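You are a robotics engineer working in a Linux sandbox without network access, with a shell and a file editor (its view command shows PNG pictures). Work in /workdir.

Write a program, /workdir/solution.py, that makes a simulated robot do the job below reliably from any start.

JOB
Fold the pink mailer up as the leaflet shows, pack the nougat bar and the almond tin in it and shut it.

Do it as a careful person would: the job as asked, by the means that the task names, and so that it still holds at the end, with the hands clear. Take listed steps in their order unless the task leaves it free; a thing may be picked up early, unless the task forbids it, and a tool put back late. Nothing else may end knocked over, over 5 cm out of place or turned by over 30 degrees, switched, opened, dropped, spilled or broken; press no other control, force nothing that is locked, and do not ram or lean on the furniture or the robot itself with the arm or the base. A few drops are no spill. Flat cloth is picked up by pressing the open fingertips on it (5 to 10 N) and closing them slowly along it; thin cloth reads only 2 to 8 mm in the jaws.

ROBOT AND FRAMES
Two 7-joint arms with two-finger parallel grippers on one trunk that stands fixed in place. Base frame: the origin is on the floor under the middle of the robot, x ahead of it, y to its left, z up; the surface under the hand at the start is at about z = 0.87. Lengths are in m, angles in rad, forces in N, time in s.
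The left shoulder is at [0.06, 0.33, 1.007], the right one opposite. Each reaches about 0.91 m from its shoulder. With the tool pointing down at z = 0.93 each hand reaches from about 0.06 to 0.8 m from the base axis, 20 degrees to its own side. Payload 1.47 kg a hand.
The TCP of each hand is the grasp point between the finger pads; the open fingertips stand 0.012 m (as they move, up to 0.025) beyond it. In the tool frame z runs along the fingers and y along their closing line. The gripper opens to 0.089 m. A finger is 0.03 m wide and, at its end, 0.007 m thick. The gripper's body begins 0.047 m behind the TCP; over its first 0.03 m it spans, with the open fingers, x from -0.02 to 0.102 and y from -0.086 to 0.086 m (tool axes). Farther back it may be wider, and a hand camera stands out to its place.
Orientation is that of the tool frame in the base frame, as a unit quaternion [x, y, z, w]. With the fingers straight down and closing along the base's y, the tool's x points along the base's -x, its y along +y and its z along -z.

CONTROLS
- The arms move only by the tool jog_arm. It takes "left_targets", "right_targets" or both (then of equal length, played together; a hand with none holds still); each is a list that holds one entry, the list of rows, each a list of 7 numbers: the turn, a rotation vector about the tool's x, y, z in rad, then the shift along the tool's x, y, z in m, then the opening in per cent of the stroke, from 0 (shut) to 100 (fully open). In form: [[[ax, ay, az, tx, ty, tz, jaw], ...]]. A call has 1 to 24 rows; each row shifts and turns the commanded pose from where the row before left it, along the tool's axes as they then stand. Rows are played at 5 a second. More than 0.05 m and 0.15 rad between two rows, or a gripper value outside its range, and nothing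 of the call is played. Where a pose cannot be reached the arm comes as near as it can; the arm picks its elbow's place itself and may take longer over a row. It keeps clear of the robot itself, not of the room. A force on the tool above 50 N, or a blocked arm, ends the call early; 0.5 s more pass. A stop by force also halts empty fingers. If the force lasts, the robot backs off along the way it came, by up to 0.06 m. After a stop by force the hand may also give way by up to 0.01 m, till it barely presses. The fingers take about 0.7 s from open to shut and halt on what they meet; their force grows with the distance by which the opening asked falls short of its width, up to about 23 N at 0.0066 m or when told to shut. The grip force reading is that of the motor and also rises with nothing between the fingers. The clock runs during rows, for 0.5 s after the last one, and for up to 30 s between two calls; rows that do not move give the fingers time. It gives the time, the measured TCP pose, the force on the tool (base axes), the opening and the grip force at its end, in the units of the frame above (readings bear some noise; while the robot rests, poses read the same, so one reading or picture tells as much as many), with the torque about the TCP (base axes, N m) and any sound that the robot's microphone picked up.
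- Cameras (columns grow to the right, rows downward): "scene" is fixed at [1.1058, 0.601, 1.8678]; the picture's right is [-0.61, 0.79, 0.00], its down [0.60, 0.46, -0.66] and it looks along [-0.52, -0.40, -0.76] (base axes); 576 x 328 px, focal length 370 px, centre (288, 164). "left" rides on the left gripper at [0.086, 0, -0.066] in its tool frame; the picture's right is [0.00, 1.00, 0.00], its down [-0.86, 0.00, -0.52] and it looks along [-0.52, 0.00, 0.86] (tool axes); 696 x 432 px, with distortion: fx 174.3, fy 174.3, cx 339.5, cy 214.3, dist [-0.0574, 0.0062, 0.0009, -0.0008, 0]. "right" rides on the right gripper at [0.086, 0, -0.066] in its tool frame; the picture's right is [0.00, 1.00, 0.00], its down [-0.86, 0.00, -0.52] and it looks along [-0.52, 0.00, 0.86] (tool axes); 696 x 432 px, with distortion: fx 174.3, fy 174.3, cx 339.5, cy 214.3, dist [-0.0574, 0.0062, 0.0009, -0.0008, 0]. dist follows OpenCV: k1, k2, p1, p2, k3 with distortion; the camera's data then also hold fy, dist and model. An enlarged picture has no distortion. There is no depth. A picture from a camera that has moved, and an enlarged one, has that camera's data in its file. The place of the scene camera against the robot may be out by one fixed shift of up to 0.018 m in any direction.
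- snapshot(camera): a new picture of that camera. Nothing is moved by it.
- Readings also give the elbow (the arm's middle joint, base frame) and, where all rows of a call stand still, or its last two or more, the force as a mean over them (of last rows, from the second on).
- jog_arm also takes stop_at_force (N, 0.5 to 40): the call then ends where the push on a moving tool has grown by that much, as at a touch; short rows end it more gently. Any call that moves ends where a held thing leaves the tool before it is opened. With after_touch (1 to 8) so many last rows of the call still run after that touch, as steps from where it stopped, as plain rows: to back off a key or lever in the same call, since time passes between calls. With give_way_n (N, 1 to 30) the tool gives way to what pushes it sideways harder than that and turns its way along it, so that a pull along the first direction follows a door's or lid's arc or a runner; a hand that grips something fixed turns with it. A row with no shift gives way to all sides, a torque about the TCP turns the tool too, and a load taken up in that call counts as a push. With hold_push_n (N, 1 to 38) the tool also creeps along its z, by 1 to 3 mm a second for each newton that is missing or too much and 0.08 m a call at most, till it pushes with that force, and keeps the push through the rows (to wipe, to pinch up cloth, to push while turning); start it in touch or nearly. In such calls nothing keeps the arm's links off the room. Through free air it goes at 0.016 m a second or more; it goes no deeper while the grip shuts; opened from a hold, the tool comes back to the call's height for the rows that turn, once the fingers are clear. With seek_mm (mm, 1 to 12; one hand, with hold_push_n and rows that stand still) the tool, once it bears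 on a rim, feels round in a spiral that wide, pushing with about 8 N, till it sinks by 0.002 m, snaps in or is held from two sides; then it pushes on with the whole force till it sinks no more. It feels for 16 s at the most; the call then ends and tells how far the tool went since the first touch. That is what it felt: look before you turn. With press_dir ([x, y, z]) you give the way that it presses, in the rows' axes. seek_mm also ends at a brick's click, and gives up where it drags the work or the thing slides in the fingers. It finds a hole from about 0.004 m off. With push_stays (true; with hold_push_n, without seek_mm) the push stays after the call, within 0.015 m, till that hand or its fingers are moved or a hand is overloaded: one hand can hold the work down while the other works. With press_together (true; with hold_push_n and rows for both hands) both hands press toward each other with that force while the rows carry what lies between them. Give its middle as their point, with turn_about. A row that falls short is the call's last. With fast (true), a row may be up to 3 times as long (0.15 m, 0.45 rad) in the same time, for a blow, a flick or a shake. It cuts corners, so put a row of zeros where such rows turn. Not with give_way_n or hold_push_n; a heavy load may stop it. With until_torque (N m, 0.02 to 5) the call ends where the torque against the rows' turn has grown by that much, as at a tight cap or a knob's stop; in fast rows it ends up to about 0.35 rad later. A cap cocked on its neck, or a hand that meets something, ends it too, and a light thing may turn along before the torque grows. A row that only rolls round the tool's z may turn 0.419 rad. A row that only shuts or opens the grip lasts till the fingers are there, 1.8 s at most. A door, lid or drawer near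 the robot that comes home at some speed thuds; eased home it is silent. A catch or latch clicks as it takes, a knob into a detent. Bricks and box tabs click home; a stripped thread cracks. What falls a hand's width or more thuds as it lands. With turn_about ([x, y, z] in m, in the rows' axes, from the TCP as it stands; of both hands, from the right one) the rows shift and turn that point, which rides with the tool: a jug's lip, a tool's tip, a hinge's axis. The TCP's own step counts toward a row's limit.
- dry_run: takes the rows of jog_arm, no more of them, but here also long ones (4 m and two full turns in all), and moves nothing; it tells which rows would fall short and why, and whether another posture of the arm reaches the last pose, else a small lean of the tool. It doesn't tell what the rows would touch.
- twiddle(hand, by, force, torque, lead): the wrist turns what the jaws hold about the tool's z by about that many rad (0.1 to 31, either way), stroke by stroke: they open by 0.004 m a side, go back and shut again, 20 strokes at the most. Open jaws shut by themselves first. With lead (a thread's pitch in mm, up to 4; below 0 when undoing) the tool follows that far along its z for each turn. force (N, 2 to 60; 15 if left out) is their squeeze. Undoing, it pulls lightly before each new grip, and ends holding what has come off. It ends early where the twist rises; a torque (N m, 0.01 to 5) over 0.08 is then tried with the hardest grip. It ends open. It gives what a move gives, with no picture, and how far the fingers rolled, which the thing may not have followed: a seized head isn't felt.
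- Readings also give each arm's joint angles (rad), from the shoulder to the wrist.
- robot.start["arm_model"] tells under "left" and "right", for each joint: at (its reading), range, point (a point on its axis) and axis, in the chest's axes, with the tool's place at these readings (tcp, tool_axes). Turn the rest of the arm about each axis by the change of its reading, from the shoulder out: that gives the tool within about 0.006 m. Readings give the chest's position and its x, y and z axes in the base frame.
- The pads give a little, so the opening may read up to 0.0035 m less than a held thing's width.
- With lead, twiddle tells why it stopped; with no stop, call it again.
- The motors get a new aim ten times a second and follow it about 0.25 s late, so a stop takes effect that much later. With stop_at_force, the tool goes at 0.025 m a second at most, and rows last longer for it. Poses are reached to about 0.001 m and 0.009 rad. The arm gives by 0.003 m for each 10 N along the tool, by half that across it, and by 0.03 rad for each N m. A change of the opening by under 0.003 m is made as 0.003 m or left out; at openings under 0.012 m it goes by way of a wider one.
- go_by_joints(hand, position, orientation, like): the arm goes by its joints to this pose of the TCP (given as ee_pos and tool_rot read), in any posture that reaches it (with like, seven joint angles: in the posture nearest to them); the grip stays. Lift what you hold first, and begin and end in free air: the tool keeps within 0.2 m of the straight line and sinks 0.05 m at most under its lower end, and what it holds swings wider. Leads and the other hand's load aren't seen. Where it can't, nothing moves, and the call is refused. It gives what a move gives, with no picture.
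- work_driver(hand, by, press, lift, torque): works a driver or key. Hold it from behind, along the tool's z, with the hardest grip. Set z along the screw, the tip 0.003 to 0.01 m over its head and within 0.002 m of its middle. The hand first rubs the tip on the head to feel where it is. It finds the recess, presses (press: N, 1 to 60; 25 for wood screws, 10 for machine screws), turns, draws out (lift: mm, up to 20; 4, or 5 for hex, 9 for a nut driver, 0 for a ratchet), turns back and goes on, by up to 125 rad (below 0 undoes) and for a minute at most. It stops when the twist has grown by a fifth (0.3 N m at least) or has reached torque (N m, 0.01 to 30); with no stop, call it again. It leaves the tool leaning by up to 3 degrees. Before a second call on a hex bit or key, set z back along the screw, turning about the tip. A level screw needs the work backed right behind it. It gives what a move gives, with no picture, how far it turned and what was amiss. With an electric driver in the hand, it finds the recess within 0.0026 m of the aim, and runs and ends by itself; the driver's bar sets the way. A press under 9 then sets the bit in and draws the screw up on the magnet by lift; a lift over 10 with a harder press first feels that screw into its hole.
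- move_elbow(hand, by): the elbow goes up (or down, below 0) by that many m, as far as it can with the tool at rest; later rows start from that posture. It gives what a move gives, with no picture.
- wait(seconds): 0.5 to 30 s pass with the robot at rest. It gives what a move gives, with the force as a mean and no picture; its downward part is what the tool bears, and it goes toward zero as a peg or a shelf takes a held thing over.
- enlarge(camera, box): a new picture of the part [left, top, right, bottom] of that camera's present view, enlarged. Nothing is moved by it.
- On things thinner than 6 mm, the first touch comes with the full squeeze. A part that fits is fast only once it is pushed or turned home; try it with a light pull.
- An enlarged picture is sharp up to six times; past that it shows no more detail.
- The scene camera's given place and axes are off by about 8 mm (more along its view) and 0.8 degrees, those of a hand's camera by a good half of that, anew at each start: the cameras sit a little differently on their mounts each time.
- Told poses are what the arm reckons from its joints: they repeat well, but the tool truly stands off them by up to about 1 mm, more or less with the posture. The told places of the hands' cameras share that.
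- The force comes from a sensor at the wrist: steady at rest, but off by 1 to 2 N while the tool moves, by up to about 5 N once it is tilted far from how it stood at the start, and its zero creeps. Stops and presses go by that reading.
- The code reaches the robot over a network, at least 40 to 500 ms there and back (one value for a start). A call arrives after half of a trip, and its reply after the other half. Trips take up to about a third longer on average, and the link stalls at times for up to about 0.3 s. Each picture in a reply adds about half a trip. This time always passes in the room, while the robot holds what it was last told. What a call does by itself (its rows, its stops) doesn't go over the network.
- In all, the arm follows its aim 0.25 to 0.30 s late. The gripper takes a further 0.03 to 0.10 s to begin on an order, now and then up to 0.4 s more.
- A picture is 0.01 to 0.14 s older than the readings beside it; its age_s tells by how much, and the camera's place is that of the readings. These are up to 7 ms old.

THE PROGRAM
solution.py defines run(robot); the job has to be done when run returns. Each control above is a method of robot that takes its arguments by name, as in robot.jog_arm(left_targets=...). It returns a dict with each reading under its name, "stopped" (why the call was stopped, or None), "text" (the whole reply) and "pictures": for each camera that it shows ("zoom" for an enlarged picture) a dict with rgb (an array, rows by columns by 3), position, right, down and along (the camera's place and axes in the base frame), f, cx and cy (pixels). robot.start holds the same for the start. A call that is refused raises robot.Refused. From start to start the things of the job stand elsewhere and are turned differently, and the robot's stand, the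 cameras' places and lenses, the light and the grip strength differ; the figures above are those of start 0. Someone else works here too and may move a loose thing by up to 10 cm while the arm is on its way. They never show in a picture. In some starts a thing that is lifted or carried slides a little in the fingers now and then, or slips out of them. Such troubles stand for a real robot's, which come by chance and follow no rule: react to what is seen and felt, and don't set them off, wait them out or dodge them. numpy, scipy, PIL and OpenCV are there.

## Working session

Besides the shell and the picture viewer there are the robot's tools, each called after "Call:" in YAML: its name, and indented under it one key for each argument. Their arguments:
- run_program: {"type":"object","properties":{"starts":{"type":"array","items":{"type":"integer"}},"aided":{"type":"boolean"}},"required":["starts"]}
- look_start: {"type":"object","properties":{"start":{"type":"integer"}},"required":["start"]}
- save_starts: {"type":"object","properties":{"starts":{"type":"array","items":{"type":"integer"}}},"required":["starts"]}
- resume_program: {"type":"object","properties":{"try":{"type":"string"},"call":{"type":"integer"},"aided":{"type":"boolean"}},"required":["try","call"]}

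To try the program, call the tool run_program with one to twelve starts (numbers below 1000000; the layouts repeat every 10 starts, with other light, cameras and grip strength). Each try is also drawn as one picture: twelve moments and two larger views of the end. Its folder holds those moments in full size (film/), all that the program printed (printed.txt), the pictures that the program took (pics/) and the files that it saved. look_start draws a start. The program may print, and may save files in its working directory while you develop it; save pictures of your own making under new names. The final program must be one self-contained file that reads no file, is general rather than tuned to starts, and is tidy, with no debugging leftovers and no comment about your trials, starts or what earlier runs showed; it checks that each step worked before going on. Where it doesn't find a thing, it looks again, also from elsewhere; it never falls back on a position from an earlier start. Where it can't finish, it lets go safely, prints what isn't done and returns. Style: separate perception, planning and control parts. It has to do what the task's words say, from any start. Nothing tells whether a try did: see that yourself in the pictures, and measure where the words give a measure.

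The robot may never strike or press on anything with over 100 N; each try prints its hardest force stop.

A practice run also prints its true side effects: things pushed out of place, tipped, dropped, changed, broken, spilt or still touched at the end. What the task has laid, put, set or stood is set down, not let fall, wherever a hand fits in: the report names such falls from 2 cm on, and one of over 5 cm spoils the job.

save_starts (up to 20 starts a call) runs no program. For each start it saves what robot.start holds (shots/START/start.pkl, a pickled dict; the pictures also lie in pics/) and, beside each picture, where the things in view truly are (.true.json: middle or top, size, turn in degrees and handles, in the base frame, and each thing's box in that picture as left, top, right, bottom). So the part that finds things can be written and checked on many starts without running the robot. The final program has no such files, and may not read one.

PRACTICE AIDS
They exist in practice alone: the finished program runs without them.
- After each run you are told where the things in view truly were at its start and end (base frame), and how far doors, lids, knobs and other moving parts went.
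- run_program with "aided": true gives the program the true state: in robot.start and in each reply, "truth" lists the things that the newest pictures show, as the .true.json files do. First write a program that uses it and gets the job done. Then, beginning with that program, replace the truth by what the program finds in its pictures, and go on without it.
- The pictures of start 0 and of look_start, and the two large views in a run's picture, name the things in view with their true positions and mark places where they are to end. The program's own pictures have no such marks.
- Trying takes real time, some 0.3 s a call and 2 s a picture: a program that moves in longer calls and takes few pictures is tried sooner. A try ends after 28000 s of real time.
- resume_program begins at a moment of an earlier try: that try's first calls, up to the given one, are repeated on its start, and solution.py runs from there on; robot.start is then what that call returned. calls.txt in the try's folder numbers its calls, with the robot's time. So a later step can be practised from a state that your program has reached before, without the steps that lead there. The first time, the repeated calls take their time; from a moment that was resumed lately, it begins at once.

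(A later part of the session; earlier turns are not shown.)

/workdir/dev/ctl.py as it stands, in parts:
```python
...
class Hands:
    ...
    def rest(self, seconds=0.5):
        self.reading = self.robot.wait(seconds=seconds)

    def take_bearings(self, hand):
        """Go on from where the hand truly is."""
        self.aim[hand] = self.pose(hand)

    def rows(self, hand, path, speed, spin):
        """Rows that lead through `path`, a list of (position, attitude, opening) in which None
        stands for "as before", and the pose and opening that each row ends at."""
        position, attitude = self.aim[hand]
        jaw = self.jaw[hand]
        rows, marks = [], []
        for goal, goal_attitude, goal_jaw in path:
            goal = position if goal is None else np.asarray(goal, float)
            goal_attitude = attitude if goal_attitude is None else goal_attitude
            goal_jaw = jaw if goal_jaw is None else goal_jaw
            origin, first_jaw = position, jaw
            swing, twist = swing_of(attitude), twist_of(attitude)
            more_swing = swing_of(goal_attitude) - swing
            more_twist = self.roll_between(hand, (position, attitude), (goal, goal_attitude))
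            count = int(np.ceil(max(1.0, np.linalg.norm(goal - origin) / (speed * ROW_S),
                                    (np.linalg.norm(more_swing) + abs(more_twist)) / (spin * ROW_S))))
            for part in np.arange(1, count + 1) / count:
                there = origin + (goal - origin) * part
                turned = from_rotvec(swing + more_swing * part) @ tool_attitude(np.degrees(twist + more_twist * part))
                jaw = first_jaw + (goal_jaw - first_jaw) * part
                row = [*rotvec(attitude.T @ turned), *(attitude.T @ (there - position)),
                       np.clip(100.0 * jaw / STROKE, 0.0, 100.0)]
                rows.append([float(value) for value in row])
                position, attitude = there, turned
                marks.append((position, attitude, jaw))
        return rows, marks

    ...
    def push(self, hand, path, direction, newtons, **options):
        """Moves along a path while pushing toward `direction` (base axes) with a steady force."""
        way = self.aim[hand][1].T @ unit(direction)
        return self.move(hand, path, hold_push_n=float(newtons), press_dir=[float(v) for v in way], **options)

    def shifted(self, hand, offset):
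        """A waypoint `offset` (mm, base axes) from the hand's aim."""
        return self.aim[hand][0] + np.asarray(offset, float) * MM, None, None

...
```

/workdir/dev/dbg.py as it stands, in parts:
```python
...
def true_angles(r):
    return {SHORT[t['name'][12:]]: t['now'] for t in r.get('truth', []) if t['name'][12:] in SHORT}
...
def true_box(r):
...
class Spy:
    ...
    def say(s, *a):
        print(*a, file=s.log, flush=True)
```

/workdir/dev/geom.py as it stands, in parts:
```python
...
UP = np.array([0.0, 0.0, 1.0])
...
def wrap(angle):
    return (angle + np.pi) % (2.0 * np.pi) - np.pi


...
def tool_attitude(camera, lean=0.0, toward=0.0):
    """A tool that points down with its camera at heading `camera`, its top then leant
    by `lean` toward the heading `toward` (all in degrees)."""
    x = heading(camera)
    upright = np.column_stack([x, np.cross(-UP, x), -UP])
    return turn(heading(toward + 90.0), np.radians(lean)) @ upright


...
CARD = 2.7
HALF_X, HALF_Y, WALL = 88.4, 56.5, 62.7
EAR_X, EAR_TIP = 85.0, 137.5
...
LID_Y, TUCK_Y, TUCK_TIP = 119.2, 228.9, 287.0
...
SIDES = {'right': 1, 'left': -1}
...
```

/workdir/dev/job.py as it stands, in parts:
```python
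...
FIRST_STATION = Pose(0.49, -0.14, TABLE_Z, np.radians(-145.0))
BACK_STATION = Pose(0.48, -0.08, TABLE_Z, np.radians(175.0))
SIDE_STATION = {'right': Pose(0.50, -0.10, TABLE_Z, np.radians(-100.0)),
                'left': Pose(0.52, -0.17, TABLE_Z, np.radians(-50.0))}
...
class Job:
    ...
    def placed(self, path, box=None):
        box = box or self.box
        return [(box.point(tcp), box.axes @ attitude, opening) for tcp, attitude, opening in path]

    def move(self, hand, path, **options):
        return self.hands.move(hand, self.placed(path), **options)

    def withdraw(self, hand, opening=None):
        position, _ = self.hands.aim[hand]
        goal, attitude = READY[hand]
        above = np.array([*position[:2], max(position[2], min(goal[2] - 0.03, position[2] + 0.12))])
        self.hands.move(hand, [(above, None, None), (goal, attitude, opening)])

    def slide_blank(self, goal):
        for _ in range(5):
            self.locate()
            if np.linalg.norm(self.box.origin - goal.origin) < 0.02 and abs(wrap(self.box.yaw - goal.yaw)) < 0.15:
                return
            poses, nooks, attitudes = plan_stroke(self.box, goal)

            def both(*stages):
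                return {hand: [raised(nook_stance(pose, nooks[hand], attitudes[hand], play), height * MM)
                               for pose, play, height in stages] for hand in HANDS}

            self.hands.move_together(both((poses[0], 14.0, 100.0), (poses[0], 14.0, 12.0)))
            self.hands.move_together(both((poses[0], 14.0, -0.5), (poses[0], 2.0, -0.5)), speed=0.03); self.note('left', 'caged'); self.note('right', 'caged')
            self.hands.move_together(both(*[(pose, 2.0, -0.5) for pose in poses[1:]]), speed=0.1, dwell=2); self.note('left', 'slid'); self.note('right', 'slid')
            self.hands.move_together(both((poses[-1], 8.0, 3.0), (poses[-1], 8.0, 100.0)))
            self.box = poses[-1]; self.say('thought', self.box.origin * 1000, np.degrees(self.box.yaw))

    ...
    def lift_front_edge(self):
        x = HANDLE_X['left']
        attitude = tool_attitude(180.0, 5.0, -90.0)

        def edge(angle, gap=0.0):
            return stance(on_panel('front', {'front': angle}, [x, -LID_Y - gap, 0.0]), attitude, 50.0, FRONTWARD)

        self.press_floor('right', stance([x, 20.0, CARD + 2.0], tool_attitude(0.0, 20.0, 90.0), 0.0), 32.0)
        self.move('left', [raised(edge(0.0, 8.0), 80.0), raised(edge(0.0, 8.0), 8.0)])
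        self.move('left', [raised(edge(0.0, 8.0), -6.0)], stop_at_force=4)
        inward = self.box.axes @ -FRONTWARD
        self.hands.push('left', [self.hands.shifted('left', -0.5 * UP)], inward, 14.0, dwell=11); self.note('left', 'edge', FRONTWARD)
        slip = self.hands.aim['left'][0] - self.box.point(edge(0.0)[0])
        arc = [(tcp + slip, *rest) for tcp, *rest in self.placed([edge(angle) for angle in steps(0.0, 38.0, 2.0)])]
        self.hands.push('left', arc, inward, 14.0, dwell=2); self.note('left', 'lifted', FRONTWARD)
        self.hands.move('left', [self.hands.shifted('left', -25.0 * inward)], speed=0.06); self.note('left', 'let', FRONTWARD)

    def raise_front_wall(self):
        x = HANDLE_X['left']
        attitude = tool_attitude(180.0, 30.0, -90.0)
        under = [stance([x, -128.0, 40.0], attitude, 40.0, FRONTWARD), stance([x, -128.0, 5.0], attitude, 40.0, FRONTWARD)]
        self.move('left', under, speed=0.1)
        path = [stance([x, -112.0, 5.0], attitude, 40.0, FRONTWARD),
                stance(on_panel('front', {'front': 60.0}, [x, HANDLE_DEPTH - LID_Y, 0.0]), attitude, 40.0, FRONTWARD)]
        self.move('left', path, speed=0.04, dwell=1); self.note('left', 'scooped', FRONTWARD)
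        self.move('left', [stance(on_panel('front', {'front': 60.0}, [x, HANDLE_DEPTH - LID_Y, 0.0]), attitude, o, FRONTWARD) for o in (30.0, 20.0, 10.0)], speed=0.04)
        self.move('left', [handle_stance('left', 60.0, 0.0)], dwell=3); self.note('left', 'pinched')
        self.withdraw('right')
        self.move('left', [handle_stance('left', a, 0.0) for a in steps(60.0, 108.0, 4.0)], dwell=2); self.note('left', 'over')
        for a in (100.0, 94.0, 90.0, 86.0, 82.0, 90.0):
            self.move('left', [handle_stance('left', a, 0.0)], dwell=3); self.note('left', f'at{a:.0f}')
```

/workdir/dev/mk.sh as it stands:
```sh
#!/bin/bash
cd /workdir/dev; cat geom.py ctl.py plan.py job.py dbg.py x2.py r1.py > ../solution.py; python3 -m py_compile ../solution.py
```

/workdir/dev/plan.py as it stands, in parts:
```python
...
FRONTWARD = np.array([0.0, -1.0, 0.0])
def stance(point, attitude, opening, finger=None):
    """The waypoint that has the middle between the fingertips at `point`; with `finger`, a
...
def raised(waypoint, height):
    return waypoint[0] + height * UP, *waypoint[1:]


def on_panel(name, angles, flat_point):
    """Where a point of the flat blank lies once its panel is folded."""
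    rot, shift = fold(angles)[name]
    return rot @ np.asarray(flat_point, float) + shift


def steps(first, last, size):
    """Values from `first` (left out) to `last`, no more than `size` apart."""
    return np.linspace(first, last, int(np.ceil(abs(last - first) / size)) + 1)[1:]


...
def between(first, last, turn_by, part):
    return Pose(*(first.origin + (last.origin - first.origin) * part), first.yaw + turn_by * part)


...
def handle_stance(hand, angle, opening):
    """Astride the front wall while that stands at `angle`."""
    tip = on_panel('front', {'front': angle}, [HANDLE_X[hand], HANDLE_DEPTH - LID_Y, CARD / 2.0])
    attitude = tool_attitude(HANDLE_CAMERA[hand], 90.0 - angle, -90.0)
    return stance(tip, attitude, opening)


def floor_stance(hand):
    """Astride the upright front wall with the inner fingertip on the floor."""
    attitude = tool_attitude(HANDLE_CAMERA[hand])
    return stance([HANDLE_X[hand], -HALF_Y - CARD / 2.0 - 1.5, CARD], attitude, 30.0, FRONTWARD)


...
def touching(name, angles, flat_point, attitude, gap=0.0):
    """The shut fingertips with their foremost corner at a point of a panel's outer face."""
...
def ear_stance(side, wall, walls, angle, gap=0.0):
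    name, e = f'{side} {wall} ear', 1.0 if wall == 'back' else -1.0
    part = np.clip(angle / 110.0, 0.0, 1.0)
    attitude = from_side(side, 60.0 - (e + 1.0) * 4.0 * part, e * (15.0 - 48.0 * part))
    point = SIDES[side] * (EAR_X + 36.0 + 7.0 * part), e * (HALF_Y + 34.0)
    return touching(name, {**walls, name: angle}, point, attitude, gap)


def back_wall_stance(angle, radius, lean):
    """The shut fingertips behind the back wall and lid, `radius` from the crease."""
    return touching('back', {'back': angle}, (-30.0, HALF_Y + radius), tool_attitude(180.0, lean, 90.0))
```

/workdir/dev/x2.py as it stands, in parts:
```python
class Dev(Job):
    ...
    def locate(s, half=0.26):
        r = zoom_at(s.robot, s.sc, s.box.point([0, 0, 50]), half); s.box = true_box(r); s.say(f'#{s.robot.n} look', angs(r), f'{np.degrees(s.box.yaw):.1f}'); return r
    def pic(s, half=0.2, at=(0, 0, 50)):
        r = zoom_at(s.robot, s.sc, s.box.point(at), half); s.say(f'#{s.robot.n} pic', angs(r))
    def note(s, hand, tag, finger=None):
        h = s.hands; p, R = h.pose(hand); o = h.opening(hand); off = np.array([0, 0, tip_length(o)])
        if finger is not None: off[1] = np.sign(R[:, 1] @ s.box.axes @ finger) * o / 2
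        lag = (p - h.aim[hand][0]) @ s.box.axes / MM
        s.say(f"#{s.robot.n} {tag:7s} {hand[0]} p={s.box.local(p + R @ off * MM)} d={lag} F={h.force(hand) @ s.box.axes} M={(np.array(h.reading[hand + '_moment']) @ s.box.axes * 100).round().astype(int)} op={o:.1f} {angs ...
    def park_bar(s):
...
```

```bash
cd /workdir/dev; python3 - <<'E'
s=open('ctl.py').read()
s=s.replace('''    def rows(self, hand, path''','''    def ease_off(self, hand, offset):
        """Leaves a contact by `offset` (mm, base axes) and takes fresh bearings in free air."""
        self.move(hand, [self.shifted(hand, offset)], speed=0.06, dwell=1)
        self.take_bearings(hand)

    def rows(self, hand, path''')
open('ctl.py','w').write(s)
s=open('job.py').read()
s=s.replace("self.hands.move('left', [self.hands.shifted('left', -25.0 * inward)], speed=0.06)","self.hands.ease_off('left', -25.0 * inward)")
s=s.replace("(poses[0], 2.0, -0.5)","(poses[0], 5.0, -0.5)").replace("[(pose, 2.0, -0.5) for pose in poses[1:]]), speed=0.1","[(pose, 5.0, -0.5) for pose in poses[1:]]), speed=0.07").replace("(poses[-1], 8.0, 3.0), (poses[-1], 8.0, 100.0)","(poses[-1], 10.0, 3.0), (poses[-1], 10.0, 100.0)")
i=s.index("        self.withdraw('right')\n")
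s=s[:i]+'''        self.hands.ease_off('right', 20.0 * UP)
        self.withdraw('right')
        self.move('left', [handle_stance('left', a, 0.0) for a in steps(60.0, 110.0, 4.0)], dwell=2); self.note('left', 'over')
        self.move('left', [handle_stance('left', a, 0.0) for a in steps(110.0, 90.0, 5.0)], dwell=1); self.note('left', 'up')

    def carry(self, hand, goal):
        held = handle_stance(hand, 90.0, 0.0)
        turn_by = wrap(goal.yaw - self.box.yaw)
        path = [self.placed([raised(held, 3.0)], between(self.box, goal, turn_by, part))[0] for part in np.linspace(0.0, 1.0, 5)]
        self.box = goal
        self.hands.move(hand, path + self.placed([held]), speed=0.12, spin=0.6, dwell=1); self.note(hand, 'carried')

    def raise_back_wall(self):
        self.move('left', [handle_stance('left', a, 0.0) for a in steps(90.0, 68.0, 4.0)], spin=0.3); self.note('left', 'tilted')
        under = back_wall_stance(10.0, 208.0, 62.0)
        outside = under[0] - 50.0 * FRONTWARD, *under[1:]
        self.move('right', [raised(outside, 80.0), outside], dwell=1)
        self.hands.take_bearings('right')
        self.move('right', [under], speed=0.08); self.pic(0.3, (0, 120, 50))
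        self.move('left', [handle_stance('left', a, 0.0) for a in steps(68.0, 90.0, 4.0)], spin=0.3); self.note('left', 'lowered'); self.note('right', 'under')
        floor = floor_stance('left')
        self.move('left', [raised(floor, 28.0), raised(floor, 14.0)], speed=0.04); self.note('left', 'open')
        self.move('left', [raised(floor, -1.5)], speed=0.03); self.note('left', 'down')
        self.hands.push('left', [(None, None, None)], -UP, 26.0, dwell=6, push_stays=True); self.note('left', 'press')
        self.move('right', [back_wall_stance(a, 208.0, 62.0 - a / 9.0) for a in steps(10.0, 92.0, 6.0)], speed=0.1); self.note('right', 'arc')
        self.move('right', [back_wall_stance(94.0, 50.0, 50.0)], speed=0.1, dwell=2); self.note('right', 'low')
        for a in (100.0, 106.0, 110.0, 100.0, 94.0, 88.0, 82.0):
            self.move('right', [back_wall_stance(a, 50.0, 50.0)], speed=0.03, dwell=3); self.note('right', f'at{a:.0f}')
        self.move('right', [back_wall_stance(50.0, 70.0, 50.0)], speed=0.05); self.note('right', 'off')
        self.hands.ease_off('left', 28.0 * UP + 6.0 * self.box.axes @ FRONTWARD); self.note('left', 'off')
        self.withdraw('right')

    def take_handle(self, hand):
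        self.move(hand, [handle_stance(hand, 90.0, 30.0)], speed=0.08)
        self.move(hand, [handle_stance(hand, 90.0, o) for o in (22.0, 14.0, 8.0, 0.0)], dwell=2); self.note(hand, 'handle')

    def fold_ears(self, side):
        walls = {'front': 90.0, 'back': 86.0}
        for wall in ('back', 'front'):
            start = ear_stance(side, wall, walls, 0.0, 14.0)
            outside = start[0] + [40.0 * SIDES[side], 0.0, 0.0], *start[1:]
            self.move(side, [raised(outside, 70.0), outside, start], speed=0.15)
            self.move(side, [ear_stance(side, wall, walls, a) for a in steps(-10.0, 118.0, 10.0)], speed=0.06, dwell=3); self.note(side, 'ear')
            for a in (108.0, 100.0):
                self.move(side, [ear_stance(side, wall, walls, a)], dwell=3); self.note(side, f'at{a:.0f}')
            self.move(side, [ear_stance(side, wall, walls, 80.0, 15.0)], speed=0.06); self.note(side, 'off')
            self.hands.move(side, [self.hands.shifted(side, self.box.axes @ [60.0 * SIDES[side], 0.0, 60.0])])
'''
open('job.py','w').write(s)
E
cat > r1.py <<'E'
START_NO = 5
def run(robot):
    e = Dev(robot)
    e.withdraw('left'); e.park_bar()
    e.slide_blank(FIRST_STATION)
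    e.lift_front_edge(); e.locate()
    e.raise_front_wall(); e.carry('left', BACK_STATION)
    e.raise_back_wall(); e.locate(); e.take_handle('left'); e.carry('left', SIDE_STATION['right'])
    e.fold_ears('right'); e.pic()
E
sed -i "/for k in range(3): h.rest/d" x2.py; ./mk.sh
```

```text
(no output)
```

Call:
run_program:
  starts: [5]
  aided: true

```text
start 5: the program ran to its end; ended at 183 s after 81 calls; force stops 0; side effects: gift mailer front is still touched; picture: runs/015_start5/film.png
truly, at the start (base frame, m): pink mailer middle [0.554, 0.05, 0.871], turned 154.0 degrees; nougat bar middle [0.573, -0.273, 0.879], turned -9.0 degrees; pink mailer inside top [0.552, 0.047, 0.873], turned 154.0 degrees; almond tin middle [0.632, 0.357, 0.88], turned 90.0 degrees; mailer leaflet middle [0.422, 0.569, 1.003], turned 81.0 degrees; pink mailer right lid wing middle [0.387, -0.063, 0.871], turned to 0.0 degrees (shut 90.0, open 0.0); pink mailer lid middle [0.478, -0.107, 0.871], turned to 0.0 degrees (shut 90.0, open 0.0); pink mailer tuck flap middle [0.442, -0.181, 0.871], turned to 0.0 degrees (shut 90.0, open 0.0); pink mailer right back ear middle [0.417, 0.02, 0.871], turned to 0.0 degrees (shut 90.0, open 0.0); pink mailer back wall middle [0.515, -0.029, 0.871], turned to -0.0 degrees (shut 90.0, open 0.0); pink mailer left lid wing middle [0.568, -0.151, 0.871], turned to 0.0 degrees (shut 90.0, open 0.0); pink mailer right outer wall middle [0.446, 0.103, 0.871], turned to 0.0 degrees (shut 90.0, open 0.0); pink mailer right wall top middle [0.415, 0.118, 0.871], turned to -0.0 degrees (shut 90.0, open 0.0); pink mailer right inner wall middle [0.384, 0.133, 0.871], turned to -0.0 degrees (shut 90.0, open 0.0); pink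 mailer left back ear middle [0.615, -0.076, 0.871], turned to 0.0 degrees (shut 90.0, open 0.0); pink mailer right front ear middle [0.493, 0.176, 0.871], turned to 0.0 degrees (shut 90.0, open 0.0)
truly, at the end (base frame, m): pink mailer middle [0.503, -0.096, 0.871], turned -100.0 degrees; nougat bar middle [0.641, -0.54, 0.879], turned -20.0 degrees; pink mailer inside top [0.507, -0.097, 0.873], turned -100.0 degrees; almond tin middle [0.632, 0.357, 0.88], turned 90.0 degrees; pink mailer front wall middle [0.447, -0.087, 0.903], turned to 89.4 degrees (shut 90.0, open 0.0); pink mailer left front ear middle [0.465, 0.022, 0.902], turned to 0.0 degrees (shut 90.0, open 0.0); pink mailer right inner wall middle [0.471, -0.283, 0.872], turned to 0.0 degrees (shut 90.0, open 0.0); pink mailer right wall top middle [0.477, -0.249, 0.872], turned to -0.0 degrees (shut 90.0, open 0.0); pink mailer left outer wall middle [0.523, 0.022, 0.872], turned to 0.0 degrees (shut 90.0, open 0.0); pink mailer right front ear middle [0.451, -0.187, 0.902], turned to 57.1 degrees (shut 90.0, open 0.0); pink mailer right outer wall middle [0.483, -0.214, 0.872], turned to 0.0 degrees (shut 90.0, open 0.0); pink mailer left wall top middle [0.529, 0.057, 0.872], turned to 0.0 degrees (shut 90.0, open 0.0); pink mailer back wall middle [0.59, -0.111, 0.871], turned to -0.0 degrees (shut 90.0, open 0.0); pink mailer left back ear middle [0.607, -0.002, 0.872], turned to 0.1 degrees (shut 90.0, open 0.0); pink mailer left inner wall middle [0.534, 0.09, 0.872], turned to -0.0 degrees (shut 90.0, open 0.0); pink mailer right back ear middle [0.57, -0.219, 0.872], turned to 0.2 degrees (shut 90.0, open 0.0)
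truly, parts that move: pink mailer right lid wing turns from 90 (shut) to 0 (open) degrees: 0 at the start, 0 to 0.2 on the way, 0.2 at the end; pink mailer lid turns from 90 (shut) to 0 (open) degrees: 0 at the start, 0 to 0.3 on the way, 0 at the end; pink mailer tuck flap turns from 90 (shut) to 0 (open) degrees: 0 at the start, 0 to 0 on the way, 0 at the end; pink mailer right back ear turns from 90 (shut) to 0 (open) degrees: 0 at the start, 0 to 0.2 on the way, 0.2 at the end; pink mailer back wall turns from 90 (shut) to 0 (open) degrees: -0 at the start, -0 to 0.7 on the way, -0 at the end; pink mailer left lid wing turns from 90 (shut) to 0 (open) degrees: 0 at the start, 0 to 0.1 on the way, 0.1 at the end; pink mailer right outer wall turns from 90 (shut) to 0 (open) degrees: 0 at the start, 0 to 0.2 on the way, 0 at the end; pink mailer right wall top turns from 90 (shut) to 0 (open) degrees: -0 at the start, -0 to -0 on the way, -0 at the end
```

```bash
cd /workdir; d=$(ls -d runs/*|tail -1); tail -n +4 $d/log.txt | cut -c1-190
```

```text
#11 caged   l p=[159.7 -74.9  -0.3] d=[-0.  -0.2  0.2] F=[ 0.3 -0.5  0.1] M=[9 2 0] op=0.0  box=[0.554, 0.05, 0.871],154,0
#11 caged   r p=[-159.4   77.4   -0.1] d=[-0.2 -0.1  0.4] F=[-1.3  0.8  2.4] M=[ 1 -2  2] op=0.0  box=[0.554, 0.05, 0.871],154,0
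#13 slid    l p=[148.6 218.6   3. ] d=[-0.1  1.   3.5] F=[ 0.3 -3.5  7.4] M=[1 0 4] op=0.0  box=[0.489, -0.117, 0.872],177,0
#13 slid    r p=[-197.3  169.4    0. ] d=[ 0.5 -1.9  0.5] F=[-0.2  2.1  3.3] M=[ 3 -2  0] op=0.0  box=[0.489, -0.117, 0.872],177,0
thought [ 490. -140.  870.] -173.06708708398412
#15 look  box=[0.487, -0.116, 0.872],177,0 176.8
#17 caged   l p=[-159.4  -67.6    3.7] d=[-0.  -0.2  1.2] F=[-0.1 -0.7  0.1] M=[11 -1 -3] op=0.0  box=[0.487, -0.116, 0.872],177,0
#17 caged   r p=[159.2  73.8   0.1] d=[-0.5 -0.3  0.6] F=[2.  2.8 5.9] M=[ 6 -4 -2] op=0.0  box=[0.487, -0.116, 0.872],177,0
#18 slid    l p=[ -85.8 -121.9    3.1] d=[ 0.4 -0.1  0.6] F=[-0.2 -0.8  0.3] M=[ 6 -2 -3] op=0.0  box=[0.485, -0.132, 0.872],-149,0
#18 slid    r p=[ 75.2 179.5   0.2] d=[-0.5 -0.8  0.7] F=[ 3.5 -1.9  7.2] M=[-4 -6  2] op=0.0  box=[0.485, -0.132, 0.872],-149,0
thought [ 490. -140.  870.] -145.0
#20 look  box=[0.485, -0.132, 0.872],-149,0 -149.0
#24 press   r p=[-42.2  19.8   3.1] d=[0. 0. 0.] F=[ 9.9 -1.5 24.9] M=[-25 -46  -3] op=0.0  box=[0.486, -0.131, 0.871],-149,0
#27 edge    l p=[ -41.6 -114.3    0.3] d=[0. 0. 0.] F=[  0.3 -10.5   3.9] M=[-37   5   0] op=52.8  box=[0.49, -0.134, 0.871],-149,0
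#28 lifted  l p=[-41.4 -99.8  39.3] d=[0. 0. 0.] F=[ -0.8 -10.8   3.2] M=[-30  -5  -6] op=52.4 front=38 box=[0.49, -0.134, 0.871],-149,0
#29 let     l p=[ -39.4 -119.    38.4] d=[0. 0. 0.] F=[-0.  -0.2  0. ] M=[ 2 -1 -2] op=50.4 front=14 box=[0.49, -0.134, 0.871],-149,0
#30 look front=14 box=[0.49, -0.134, 0.871],-149,0 -148.6
#32 scooped l p=[-40.1 -74.3  26.7] d=[-0.2 -1.2 -0.5] F=[-1.  -4.4  0. ] M=[  6 -13 -11] op=40.0 front=58 box=[0.49, -0.134, 0.871],-149,0
#34 pinched l p=[-40.3 -71.3  27.6] d=[-0.5  0.3 -0.2] F=[-2.1 -0.9  0.5] M=[ 17 -37 -27] op=2.8 front=60 box=[0.49, -0.134, 0.871],-149,0
#38 over    l p=[-40.2 -45.8  30.9] d=[-0.2  0.1  0.9] F=[0.4 0.2 0.9] M=[ 7 -4  2] op=2.8 front=109 box=[0.49, -0.134, 0.872],-149,1
#39 up      l p=[-39.5 -57.4  32.5] d=[ 0.4 -1.1  0.7] F=[ 0.3 -0.2  0.5] M=[11 -2 -2] op=2.8 front=89 box=[0.489, -0.134, 0.872],-149,1
#40 carried l p=[-39.9 -56.7  32.8] d=[-0.  -0.3  1. ] F=[ 0.4 -0.6  0.9] M=[14  7 -2] op=2.8 front=89 box=[0.479, -0.08, 0.872],175,1
#41 tilted  l p=[-39.9 -68.4  29.3] d=[ 0.  -0.5 -0.3] F=[ 0.2 -1.   0.5] M=[16  3 -3] op=2.8 front=68 box=[0.479, -0.079, 0.872],175,0
#44 pic front=68 box=[0.48, -0.079, 0.872],175,0
#45 lowered l p=[-39.7 -56.9  32.2] d=[ 0.2 -0.6  0.4] F=[ 0.8 -0.5  1. ] M=[19 -7 -6] op=2.8 front=89 box=[0.479, -0.079, 0.872],175,0
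#45 under   r p=[-29.6 260.8  20.2] d=[ 0.4 -0.1 -0.2] F=[-0.4 -0.2 -0.4] M=[-3 -1  4] op=0.0 front=89 box=[0.479, -0.079, 0.872],175,0
#46 open    l p=[-40.1 -44.2  16.5] d=[-0.2 -0.  -0.2] F=[ 0.4 -0.8  0.6] M=[10  6 -1] op=30.0 front=58 box=[0.476, -0.11, 0.872],174,0
#47 down    l p=[-40.  -42.4   3.8] d=[0.1 1.7 2.5] F=[0.8 1.1 4.6] M=[16 10 -5] op=30.4 front=56 box=[0.476, -0.109, 0.871],174,0
#48 press   l p=[-40.5 -37.4   0.9] d=[0. 0. 0.] F=[ 6.4  0.5 20.2] M=[ 15 -38   3] op=32.0 front=62 box=[0.477, -0.109, 0.872],174,0
#50 arc     r p=[-30.1  54.2 203.3] d=[-0.  -0.5 -0.8] F=[-0.1 -0.  -0.3] M=[-2  0  1] op=0.0 front=62 box=[0.477, -0.108, 0.872],174,0
#51 low     r p=[-30.4  59.2  45.7] d=[-0.5  0.6 -0.5] F=[-0.2 -0.3 -0.4] M=[-1  1  0] op=0.0 front=62 box=[0.477, -0.108, 0.872],174,0
#52 at100   r p=[-30.   54.1  45.1] d=[-0.1  0.7 -0.7] F=[-0.1 -0.1 -0.3] M=[-3  0  1] op=0.0 front=62 box=[0.477, -0.108, 0.872],174,0
#53 at106   r p=[-29.8  48.7  43.8] d=[ 0.1  0.4 -0.9] F=[-0.2 -0.1 -0.4] M=[-1 -1  1] op=0.0 front=62 box=[0.477, -0.108, 0.872],174,0
#54 at110   r p=[-30.1  45.4  43.6] d=[-0.2  0.4 -0.1] F=[-0.1 -0.1 -0.3] M=[-5 -1  2] op=0.0 front=62 box=[0.477, -0.108, 0.872],174,0
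#55 at100   r p=[-30.6  53.5  45.5] d=[-0.6  0.  -0.3] F=[-0.1 -0.3 -0.3] M=[-1  1 -2] op=0.0 front=62 box=[0.477, -0.108, 0.872],174,0
#56 at94    r p=[-30.2  58.5  45.8] d=[-0.2 -0.1 -0.4] F=[-0.  -0.1 -0.3] M=[-2 -1  1] op=0.0 front=62 box=[0.477, -0.108, 0.872],174,0
#57 at88    r p=[-30.3  64.6  45. ] d=[-0.4  0.8 -0.4] F=[-0.1 -0.3 -0.4] M=[ 0 -4  5] op=0.0 front=62 box=[0.477, -0.108, 0.872],174,0
#58 at82    r p=[-30.3  68.5  40.5] d=[-0.4  0.1 -0.6] F=[-0.1 -0.1 -0.2] M=[-1  0  0] op=0.0 front=62 box=[0.477, -0.108, 0.872],174,0
#59 off     r p=[-30.6 105.9  37.8] d=[-0.7  0.7 -0.7] F=[-0.2 -0.3 -0.3] M=[ 0 -2  2] op=0.0 front=63 box=[0.477, -0.108, 0.872],174,0
  !! #60 jog_arm stopped in row 3 (left hand): the held thing left the tool; the commanded pose is now the measured one
#60 off     l p=[-39.8 -46.9   3. ] d=[0. 0. 0.] F=[-0.   0.3  0.9] M=[ 6  5 -1] op=29.6 front=58 box=[0.477, -0.104, 0.872],175,0
#62 look front=58 box=[0.477, -0.104, 0.872],175,0 174.9
#64 handle  l p=[-41.2 -52.4  38.9] d=[-1.   3.7  7.1] F=[1.3 2.1 8.3] M=[28  4 -2] op=2.8 front=88 box=[0.48, -0.109, 0.872],175,0
#65 carried l p=[-39.6 -55.5  35.9] d=[0.5 0.9 4.1] F=[-0.8 -0.3  6.8] M=[ 10   8 -11] op=3.2 front=90 box=[0.502, -0.096, 0.872],-100,0
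#69 ear     r p=[78.2 31.4 32.2] d=[ 0.1  0.  -0.6] F=[ 0.1 -0.1 -0.3] M=[ 4  4 -4] op=0.0 front=90 box=[0.502, -0.096, 0.871],-100,0
#70 at108   r p=[85.4 29.1 32. ] d=[ 0.4  0.  -0.8] F=[-0.1 -0.3 -0.1] M=[ 4  3 -4] op=0.0 front=90 box=[0.502, -0.096, 0.871],-100,0
#71 at100   r p=[90.  29.6 32.6] d=[-0.2  0.5 -0.3] F=[-0.  -0.3 -0.2] M=[ 4  4 -4] op=0.0 front=90 box=[0.502, -0.096, 0.871],-100,0
#72 off     r p=[117.5  35.5  32.2] d=[ 0.2  0.6 -0.3] F=[ 0.  -0.2 -0.2] M=[ 2  3 -3] op=0.0 front=90 box=[0.502, -0.096, 0.871],-100,0
#76 ear     r p=[ 78.2 -29.7  30. ] d=[ 0.8 -0.2  0.5] F=[ 0.5  0.6 -0.3] M=[ 1  1 -4] op=0.0 front=89 RFE=111 box=[0.503, -0.096, 0.872],-100,0
#77 at108   r p=[ 84.4 -26.7  29.4] d=[-0.1  0.6 -0.1] F=[0.4 0.1 0.1] M=[ 0  0 -2] op=0.0 front=89 RFE=101 box=[0.503, -0.096, 0.871],-100,0
#78 at100   r p=[ 89.9 -27.4  29.4] d=[ 0.2 -0.2 -0.2] F=[ 0.4  0.1 -0.1] M=[ 0  0 -2] op=0.0 front=89 RFE=92 box=[0.503, -0.096, 0.871],-100,0
#79 off     r p=[117.3 -33.   29.5] d=[ 0.5 -0.1 -0.2] F=[-0.2 -0.1 -0.3] M=[ 0  2 -2] op=0.0 front=89 RFE=57 box=[0.503, -0.096, 0.871],-100,0
#81 pic front=89 RFE=57 box=[0.503, -0.096, 0.871],-100,0
```

```bash
cd /workdir/dev
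cat > r1.py <<'E'
START_NO = 5
def hs(angle, opening, depth=32.0):
    tip = on_panel('front', {'front': angle}, [-40, depth - LID_Y, CARD / 2.0])
    return stance(tip, tool_attitude(180, 90.0 - angle, -90.0), opening)
def run(robot):
    e = Dev(robot); h = e.hands; h.jaw['left'] = 0; e.locate()
    now = 90.0
    def go(a, depth=32.0):
        nonlocal now
        if abs(a - now) > 0.5: e.move('left', [hs(x, 0.0, depth) for x in steps(now, a, 5.0)], dwell=1)
        now = a
    def free(guess, tag):
        go(guess); e.move('left', [hs(now, 44.0)], dwell=4)
        r = true_angles(h.reading).get('front'); e.say(tag, 'rest', r); h.rest(5); r = true_angles(h.reading).get('front'); e.say('   5 s later', r)
        e.box = true_box(h.reading); return r
    def grab(r):
        nonlocal now
        now = r; e.move('left', [hs(now, 44.0), hs(now, 20.0), hs(now, 8.0), hs(now, 0.0)], dwell=2)
    go(110); h.rest(20); e.note('left', 'held'); r = free(65, '110 for 20 s'); grab(r)
    for k in range(3): go(110); go(70)
    r = free(65, '110 x3'); grab(r)
    for a in (125, 140):
        go(a); e.note('left', 'over'); r = free(r + 10, f'{a}'); grab(r)
    go(140); h.rest(20); r = free(r + 3, '140 for 20 s'); grab(r)
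E
./mk.sh
```

```text
(no output)
```

Call:
resume_program:
  try: "015_start5"
  call: 40
  aided: true

```text
start 5: the program ran to its end; ended at 229 s after 33 calls; force stops 0; side effects: gift mailer front is still touched; picture: runs/016_start5/film.png
truly, at the start (base frame, m): pink mailer middle [0.554, 0.05, 0.871], turned 154.0 degrees; nougat bar middle [0.573, -0.273, 0.879], turned -9.0 degrees; pink mailer inside top [0.552, 0.047, 0.873], turned 154.0 degrees; almond tin middle [0.632, 0.357, 0.88], turned 90.0 degrees; mailer leaflet middle [0.422, 0.569, 1.003], turned 81.0 degrees; pink mailer right lid wing middle [0.387, -0.063, 0.871], turned to 0.0 degrees (shut 90.0, open 0.0); pink mailer lid middle [0.478, -0.107, 0.871], turned to 0.0 degrees (shut 90.0, open 0.0); pink mailer tuck flap middle [0.442, -0.181, 0.871], turned to 0.0 degrees (shut 90.0, open 0.0); pink mailer right back ear middle [0.417, 0.02, 0.871], turned to 0.0 degrees (shut 90.0, open 0.0); pink mailer back wall middle [0.515, -0.029, 0.871], turned to -0.0 degrees (shut 90.0, open 0.0); pink mailer left lid wing middle [0.568, -0.151, 0.871], turned to 0.0 degrees (shut 90.0, open 0.0); pink mailer right outer wall middle [0.446, 0.103, 0.871], turned to 0.0 degrees (shut 90.0, open 0.0); pink mailer right wall top middle [0.415, 0.118, 0.871], turned to -0.0 degrees (shut 90.0, open 0.0); pink mailer right inner wall middle [0.384, 0.133, 0.871], turned to -0.0 degrees (shut 90.0, open 0.0); pink mailer left back ear middle [0.615, -0.076, 0.871], turned to 0.0 degrees (shut 90.0, open 0.0); pink mailer right front ear middle [0.493, 0.176, 0.871], turned to 0.0 degrees (shut 90.0, open 0.0)
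truly, at the end (base frame, m): pink mailer middle [0.477, -0.073, 0.872], turned 174.0 degrees; nougat bar middle [0.641, -0.54, 0.879], turned -20.0 degrees; pink mailer inside top [0.477, -0.077, 0.873], turned 174.0 degrees; almond tin middle [0.632, 0.357, 0.88], turned 90.0 degrees; pink mailer front wall middle [0.485, 0.003, 0.896], turned to 51.0 degrees (shut 90.0, open 0.0); pink mailer left front ear middle [0.594, -0.009, 0.895], turned to 0.0 degrees (shut 90.0, open 0.0); pink mailer left outer wall middle [0.596, -0.085, 0.872], turned to 0.2 degrees (shut 90.0, open 0.0); pink mailer right front ear middle [0.375, 0.013, 0.895], turned to 0.0 degrees (shut 90.0, open 0.0); pink mailer left wall top middle [0.631, -0.089, 0.872], turned to 0.1 degrees (shut 90.0, open 0.0); pink mailer left inner wall middle [0.665, -0.092, 0.872], turned to 0.0 degrees (shut 90.0, open 0.0); pink mailer back wall middle [0.468, -0.161, 0.872], turned to -0.1 degrees (shut 90.0, open 0.0); pink mailer right outer wall middle [0.358, -0.061, 0.872], turned to 0.1 degrees (shut 90.0, open 0.0); pink mailer left back ear middle [0.578, -0.17, 0.872], turned to 0.3 degrees (shut 90.0, open 0.0); pink mailer right wall top middle [0.323, -0.058, 0.872], turned to -0.0 degrees (shut 90.0, open 0.0); pink mailer right back ear middle [0.359, -0.148, 0.872], turned to 0.2 degrees (shut 90.0, open 0.0); pink mailer right inner wall middle [0.289, -0.054, 0.872], turned to 0.0 degrees (shut 90.0, open 0.0)
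truly, parts that move: pink mailer right lid wing turns from 90 (shut) to 0 (open) degrees: 0 at the start, 0 to 0 on the way, 0 at the end; pink mailer lid turns from 90 (shut) to 0 (open) degrees: 0 at the start, 0 to 0.3 on the way, 0 at the end; pink mailer tuck flap turns from 90 (shut) to 0 (open) degrees: 0 at the start, 0 to 0 on the way, 0 at the end; pink mailer right back ear turns from 90 (shut) to 0 (open) degrees: 0 at the start, 0 to 0.2 on the way, 0.2 at the end; pink mailer back wall turns from 90 (shut) to 0 (open) degrees: -0 at the start, -0.1 to 0.7 on the way, -0.1 at the end; pink mailer left lid wing turns from 90 (shut) to 0 (open) degrees: 0 at the start, 0 to 0 on the way, 0 at the end; pink mailer right outer wall turns from 90 (shut) to 0 (open) degrees: 0 at the start, 0 to 0.2 on the way, 0.1 at the end; pink mailer right wall top turns from 90 (shut) to 0 (open) degrees: -0 at the start, -0 to -0 on the way, -0 at the end
```

```bash
cd /workdir; d=$(ls -d runs/*|tail -1); cat $d/log.txt | cut -c1-190
```

```text
#1 look front=89 box=[0.479, -0.08, 0.872],175,1 174.7
#3 held    l p=[-40.  -46.   29.6] d=[-0.   0.  -0.4] F=[0.1 0.3 1.4] M=[  7 -14   1] op=2.8 front=110 box=[0.479, -0.08, 0.872],175,0
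110 for 20 s rest 64.4
   5 s later 64.4
110 x3 rest 64.5
   5 s later 64.5
#18 over    l p=[-39.9 -38.4  27.2] d=[0.2 0.6 0.9] F=[1.  0.9 2.7] M=[-9 14 -6] op=2.8 front=125 box=[0.478, -0.079, 0.872],175,0
125 rest 68.2
   5 s later 68.2
  !! #23 jog_arm left hand out of reach, approached as far as the arm can: row 14 (row 14: the arm is stretched; short by 0.004 m and 0.07 rad)
#23 over    l p=[-38.3 -36.7  25.2] d=[ 1.8 -6.9  7.5] F=[1.  1.5 3.4] M=[-15   6  -2] op=2.8 front=129 box=[0.477, -0.079, 0.871],175,0
140 rest 67.4
   5 s later 67.4
140 for 20 s rest 61.4
   5 s later 61.4
```

```bash
cd /workdir/dev; cat > r1.py <<'E'
START_NO = 5
def run(robot):
    e = Dev(robot); h = e.hands; h.jaw['left'] = 0; h.rest(); h.take_bearings('right'); e.locate()
    n = 'right front ear'; att = tool_attitude(0, 22, 0)
    def at(a, gap=0.0): return touching(n, {'front': 90, n: a}, (EAR_X + 46, -HALF_Y - 30), att, gap)
    e.move('right', [raised(at(50, 12), 90), at(50, 12)])
    now = 50
    for a, hold in ((111, 0), (111, 5), (111, 30), (125, 0), (140, 0), (140, 10), (155, 0), (168, 0), (168, 10)):
        e.move('right', [at(x) for x in steps(now, a, 10)], speed=0.06, dwell=3); e.note('right', f'to{a}')
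        if hold: h.rest(hold); e.note('right', f'{hold}s')
        e.move('right', [at(x) for x in steps(a, 45, 10)], speed=0.06, dwell=3); now = 45
        e.say('      rest', true_angles(h.reading).get(n))
    h.rest(30); e.say('      rest', true_angles(h.reading).get(n))
E
./mk.sh
```

```text
(no output)
```

Call:
resume_program:
  try: "015_start5"
  call: 81
  aided: true

```text
start 5: the program ran to its end; ended at 337 s after 26 calls; force stops 0; side effects: gift mailer front is still touched; picture: runs/017_start5/film.png
truly, at the start (base frame, m): pink mailer middle [0.554, 0.05, 0.871], turned 154.0 degrees; nougat bar middle [0.573, -0.273, 0.879], turned -9.0 degrees; pink mailer inside top [0.552, 0.047, 0.873], turned 154.0 degrees; almond tin middle [0.632, 0.357, 0.88], turned 90.0 degrees; mailer leaflet middle [0.422, 0.569, 1.003], turned 81.0 degrees; pink mailer right lid wing middle [0.387, -0.063, 0.871], turned to 0.0 degrees (shut 90.0, open 0.0); pink mailer lid middle [0.478, -0.107, 0.871], turned to 0.0 degrees (shut 90.0, open 0.0); pink mailer tuck flap middle [0.442, -0.181, 0.871], turned to 0.0 degrees (shut 90.0, open 0.0); pink mailer right back ear middle [0.417, 0.02, 0.871], turned to 0.0 degrees (shut 90.0, open 0.0); pink mailer back wall middle [0.515, -0.029, 0.871], turned to -0.0 degrees (shut 90.0, open 0.0); pink mailer left lid wing middle [0.568, -0.151, 0.871], turned to 0.0 degrees (shut 90.0, open 0.0); pink mailer right outer wall middle [0.446, 0.103, 0.871], turned to 0.0 degrees (shut 90.0, open 0.0); pink mailer right wall top middle [0.415, 0.118, 0.871], turned to -0.0 degrees (shut 90.0, open 0.0); pink mailer right inner wall middle [0.384, 0.133, 0.871], turned to -0.0 degrees (shut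 90.0, open 0.0); pink mailer left back ear middle [0.615, -0.076, 0.871], turned to 0.0 degrees (shut 90.0, open 0.0); pink mailer right front ear middle [0.493, 0.176, 0.871], turned to 0.0 degrees (shut 90.0, open 0.0)
truly, at the end (base frame, m): pink mailer middle [0.503, -0.096, 0.871], turned -100.0 degrees; nougat bar middle [0.641, -0.54, 0.879], turned -20.0 degrees; pink mailer inside top [0.507, -0.097, 0.873], turned -100.0 degrees; almond tin middle [0.632, 0.357, 0.88], turned 90.0 degrees; pink mailer front wall middle [0.447, -0.087, 0.903], turned to 89.4 degrees (shut 90.0, open 0.0); pink mailer right wall top middle [0.477, -0.249, 0.872], turned to -0.0 degrees (shut 90.0, open 0.0); pink mailer right outer wall middle [0.483, -0.215, 0.872], turned to 0.0 degrees (shut 90.0, open 0.0); pink mailer right front ear middle [0.458, -0.171, 0.902], turned to 99.2 degrees (shut 90.0, open 0.0); pink mailer right inner wall middle [0.471, -0.283, 0.871], turned to 0.0 degrees (shut 90.0, open 0.0); pink mailer left front ear middle [0.465, 0.022, 0.902], turned to 0.0 degrees (shut 90.0, open 0.0); pink mailer left outer wall middle [0.523, 0.022, 0.871], turned to 0.0 degrees (shut 90.0, open 0.0); pink mailer right back ear middle [0.57, -0.219, 0.872], turned to 0.2 degrees (shut 90.0, open 0.0); pink mailer left wall top middle [0.529, 0.057, 0.872], turned to 0.0 degrees (shut 90.0, open 0.0); pink mailer back wall middle [0.59, -0.111, 0.871], turned to -0.0 degrees (shut 90.0, open 0.0); pink mailer left back ear middle [0.606, -0.002, 0.872], turned to 0.1 degrees (shut 90.0, open 0.0); pink mailer left inner wall middle [0.534, 0.09, 0.872], turned to -0.0 degrees (shut 90.0, open 0.0)
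truly, parts that move: pink mailer right lid wing turns from 90 (shut) to 0 (open) degrees: 0 at the start, 0 to 0.2 on the way, 0.2 at the end; pink mailer lid turns from 90 (shut) to 0 (open) degrees: 0 at the start, 0 to 0.3 on the way, 0 at the end; pink mailer tuck flap turns from 90 (shut) to 0 (open) degrees: 0 at the start, 0 to 0 on the way, 0 at the end; pink mailer right back ear turns from 90 (shut) to 0 (open) degrees: 0 at the start, 0 to 0.2 on the way, 0.2 at the end; pink mailer back wall turns from 90 (shut) to 0 (open) degrees: -0 at the start, -0 to 0.7 on the way, -0 at the end; pink mailer left lid wing turns from 90 (shut) to 0 (open) degrees: 0 at the start, 0 to 0.1 on the way, 0.1 at the end; pink mailer right outer wall turns from 90 (shut) to 0 (open) degrees: 0 at the start, 0 to 0.1 on the way, 0 at the end; pink mailer right wall top turns from 90 (shut) to 0 (open) degrees: -0 at the start, -0 to -0 on the way, -0 at the end
```

```bash
cd /workdir; d=$(ls -d runs/*|tail -1); cat $d/log.txt | cut -c1-150
```

```text
#2 look front=89 RFE=57 box=[0.503, -0.096, 0.871],-100,0 -99.6
#4 to111   r p=[84.7 -5.8 25.9] d=[0.1 0.7 0.6] F=[ 0.6 -0.2  0. ] M=[1 0 0] op=0.0 front=89 RFE=108 box=[0.503, -0.096, 0.871],-100,0
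      rest 59.2
#6 to111   r p=[84.1 -6.2 25.3] d=[-0.5  0.3 -0. ] F=[0.5 0.1 0.1] M=[ 6  3 -3] op=0.0 front=89 RFE=109 box=[0.503, -0.096, 0.871],-100,0
#7 5s      r p=[84.2 -6.2 25.3] d=[-0.4  0.3 -0. ] F=[ 0.6 -0.  -0. ] M=[ 6  2 -2] op=0.0 front=89 RFE=109 box=[0.503, -0.096, 0.871],-100,0
      rest 63.0
#9 to111   r p=[84.2 -6.1 25.7] d=[-0.3  0.4  0.4] F=[0.8 0.  0. ] M=[1 3 0] op=0.0 front=89 RFE=109 box=[0.503, -0.096, 0.871],-100,0
#10 30s     r p=[84.2 -6.1 25.8] d=[-0.3  0.4  0.5] F=[ 0.7 -0.  -0.2] M=[ 2 -1  0] op=0.0 front=89 RFE=109 box=[0.503, -0.096, 0.871],-100,0
      rest 63.2
#12 to125   r p=[ 74.4 -11.2  25.6] d=[-0.2  0.3  0.3] F=[ 0.6  0.3 -0.2] M=[ 3  1 -1] op=0.0 front=89 RFE=123 box=[0.503, -0.096, 0.871],-100,0
      rest 67.2
#14 to140   r p=[ 63.9 -18.2  25.2] d=[-0.9  0.7  0.2] F=[ 0.6  0.3 -0.3] M=[ 3  1 -2] op=0.0 front=89 RFE=138 box=[0.503, -0.096, 0.871],-100,0
      rest 73.8
#16 to140   r p=[ 64.  -18.2  25.4] d=[-0.8  0.7  0.4] F=[ 0.5  0.3 -0. ] M=[ 3  1 -1] op=0.0 front=89 RFE=138 box=[0.503, -0.096, 0.871],-100,0
#17 10s     r p=[ 64.  -18.2  25.4] d=[-0.8  0.7  0.4] F=[0.3 0.4 0. ] M=[ 1  0 -1] op=0.0 front=89 RFE=138 box=[0.503, -0.096, 0.871],-100,0
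      rest 82.0
#19 to155   r p=[ 47.9 -22.   21.6] d=[-0.6  0.4  0.6] F=[0.2 0.4 0.1] M=[ 3  1 -1] op=0.0 front=89 RFE=153 box=[0.503, -0.096, 0.871],-100,0
      rest 86.2
#21 to168   r p=[ 44.5 -32.2  21.1] d=[-0.2 -0.2  0.2] F=[-0.1  0.5  0. ] M=[ 2 -1 -2] op=0.0 front=89 RFE=167 box=[0.503, -0.096, 0.871],-100,0
      rest 92.1
#23 to168   r p=[ 44.1 -31.4  21. ] d=[-0.5  0.7  0.1] F=[0.2 0.1 0.3] M=[ 3 -1 -2] op=0.0 front=89 RFE=166 box=[0.503, -0.096, 0.871],-100,0
#24 10s     r p=[ 44.2 -31.3  21. ] d=[-0.4  0.8  0.1] F=[0.  0.2 0.4] M=[ 5  0 -2] op=0.0 front=89 RFE=166 box=[0.503, -0.096, 0.871],-100,0
      rest 99.2
      rest 99.2
```

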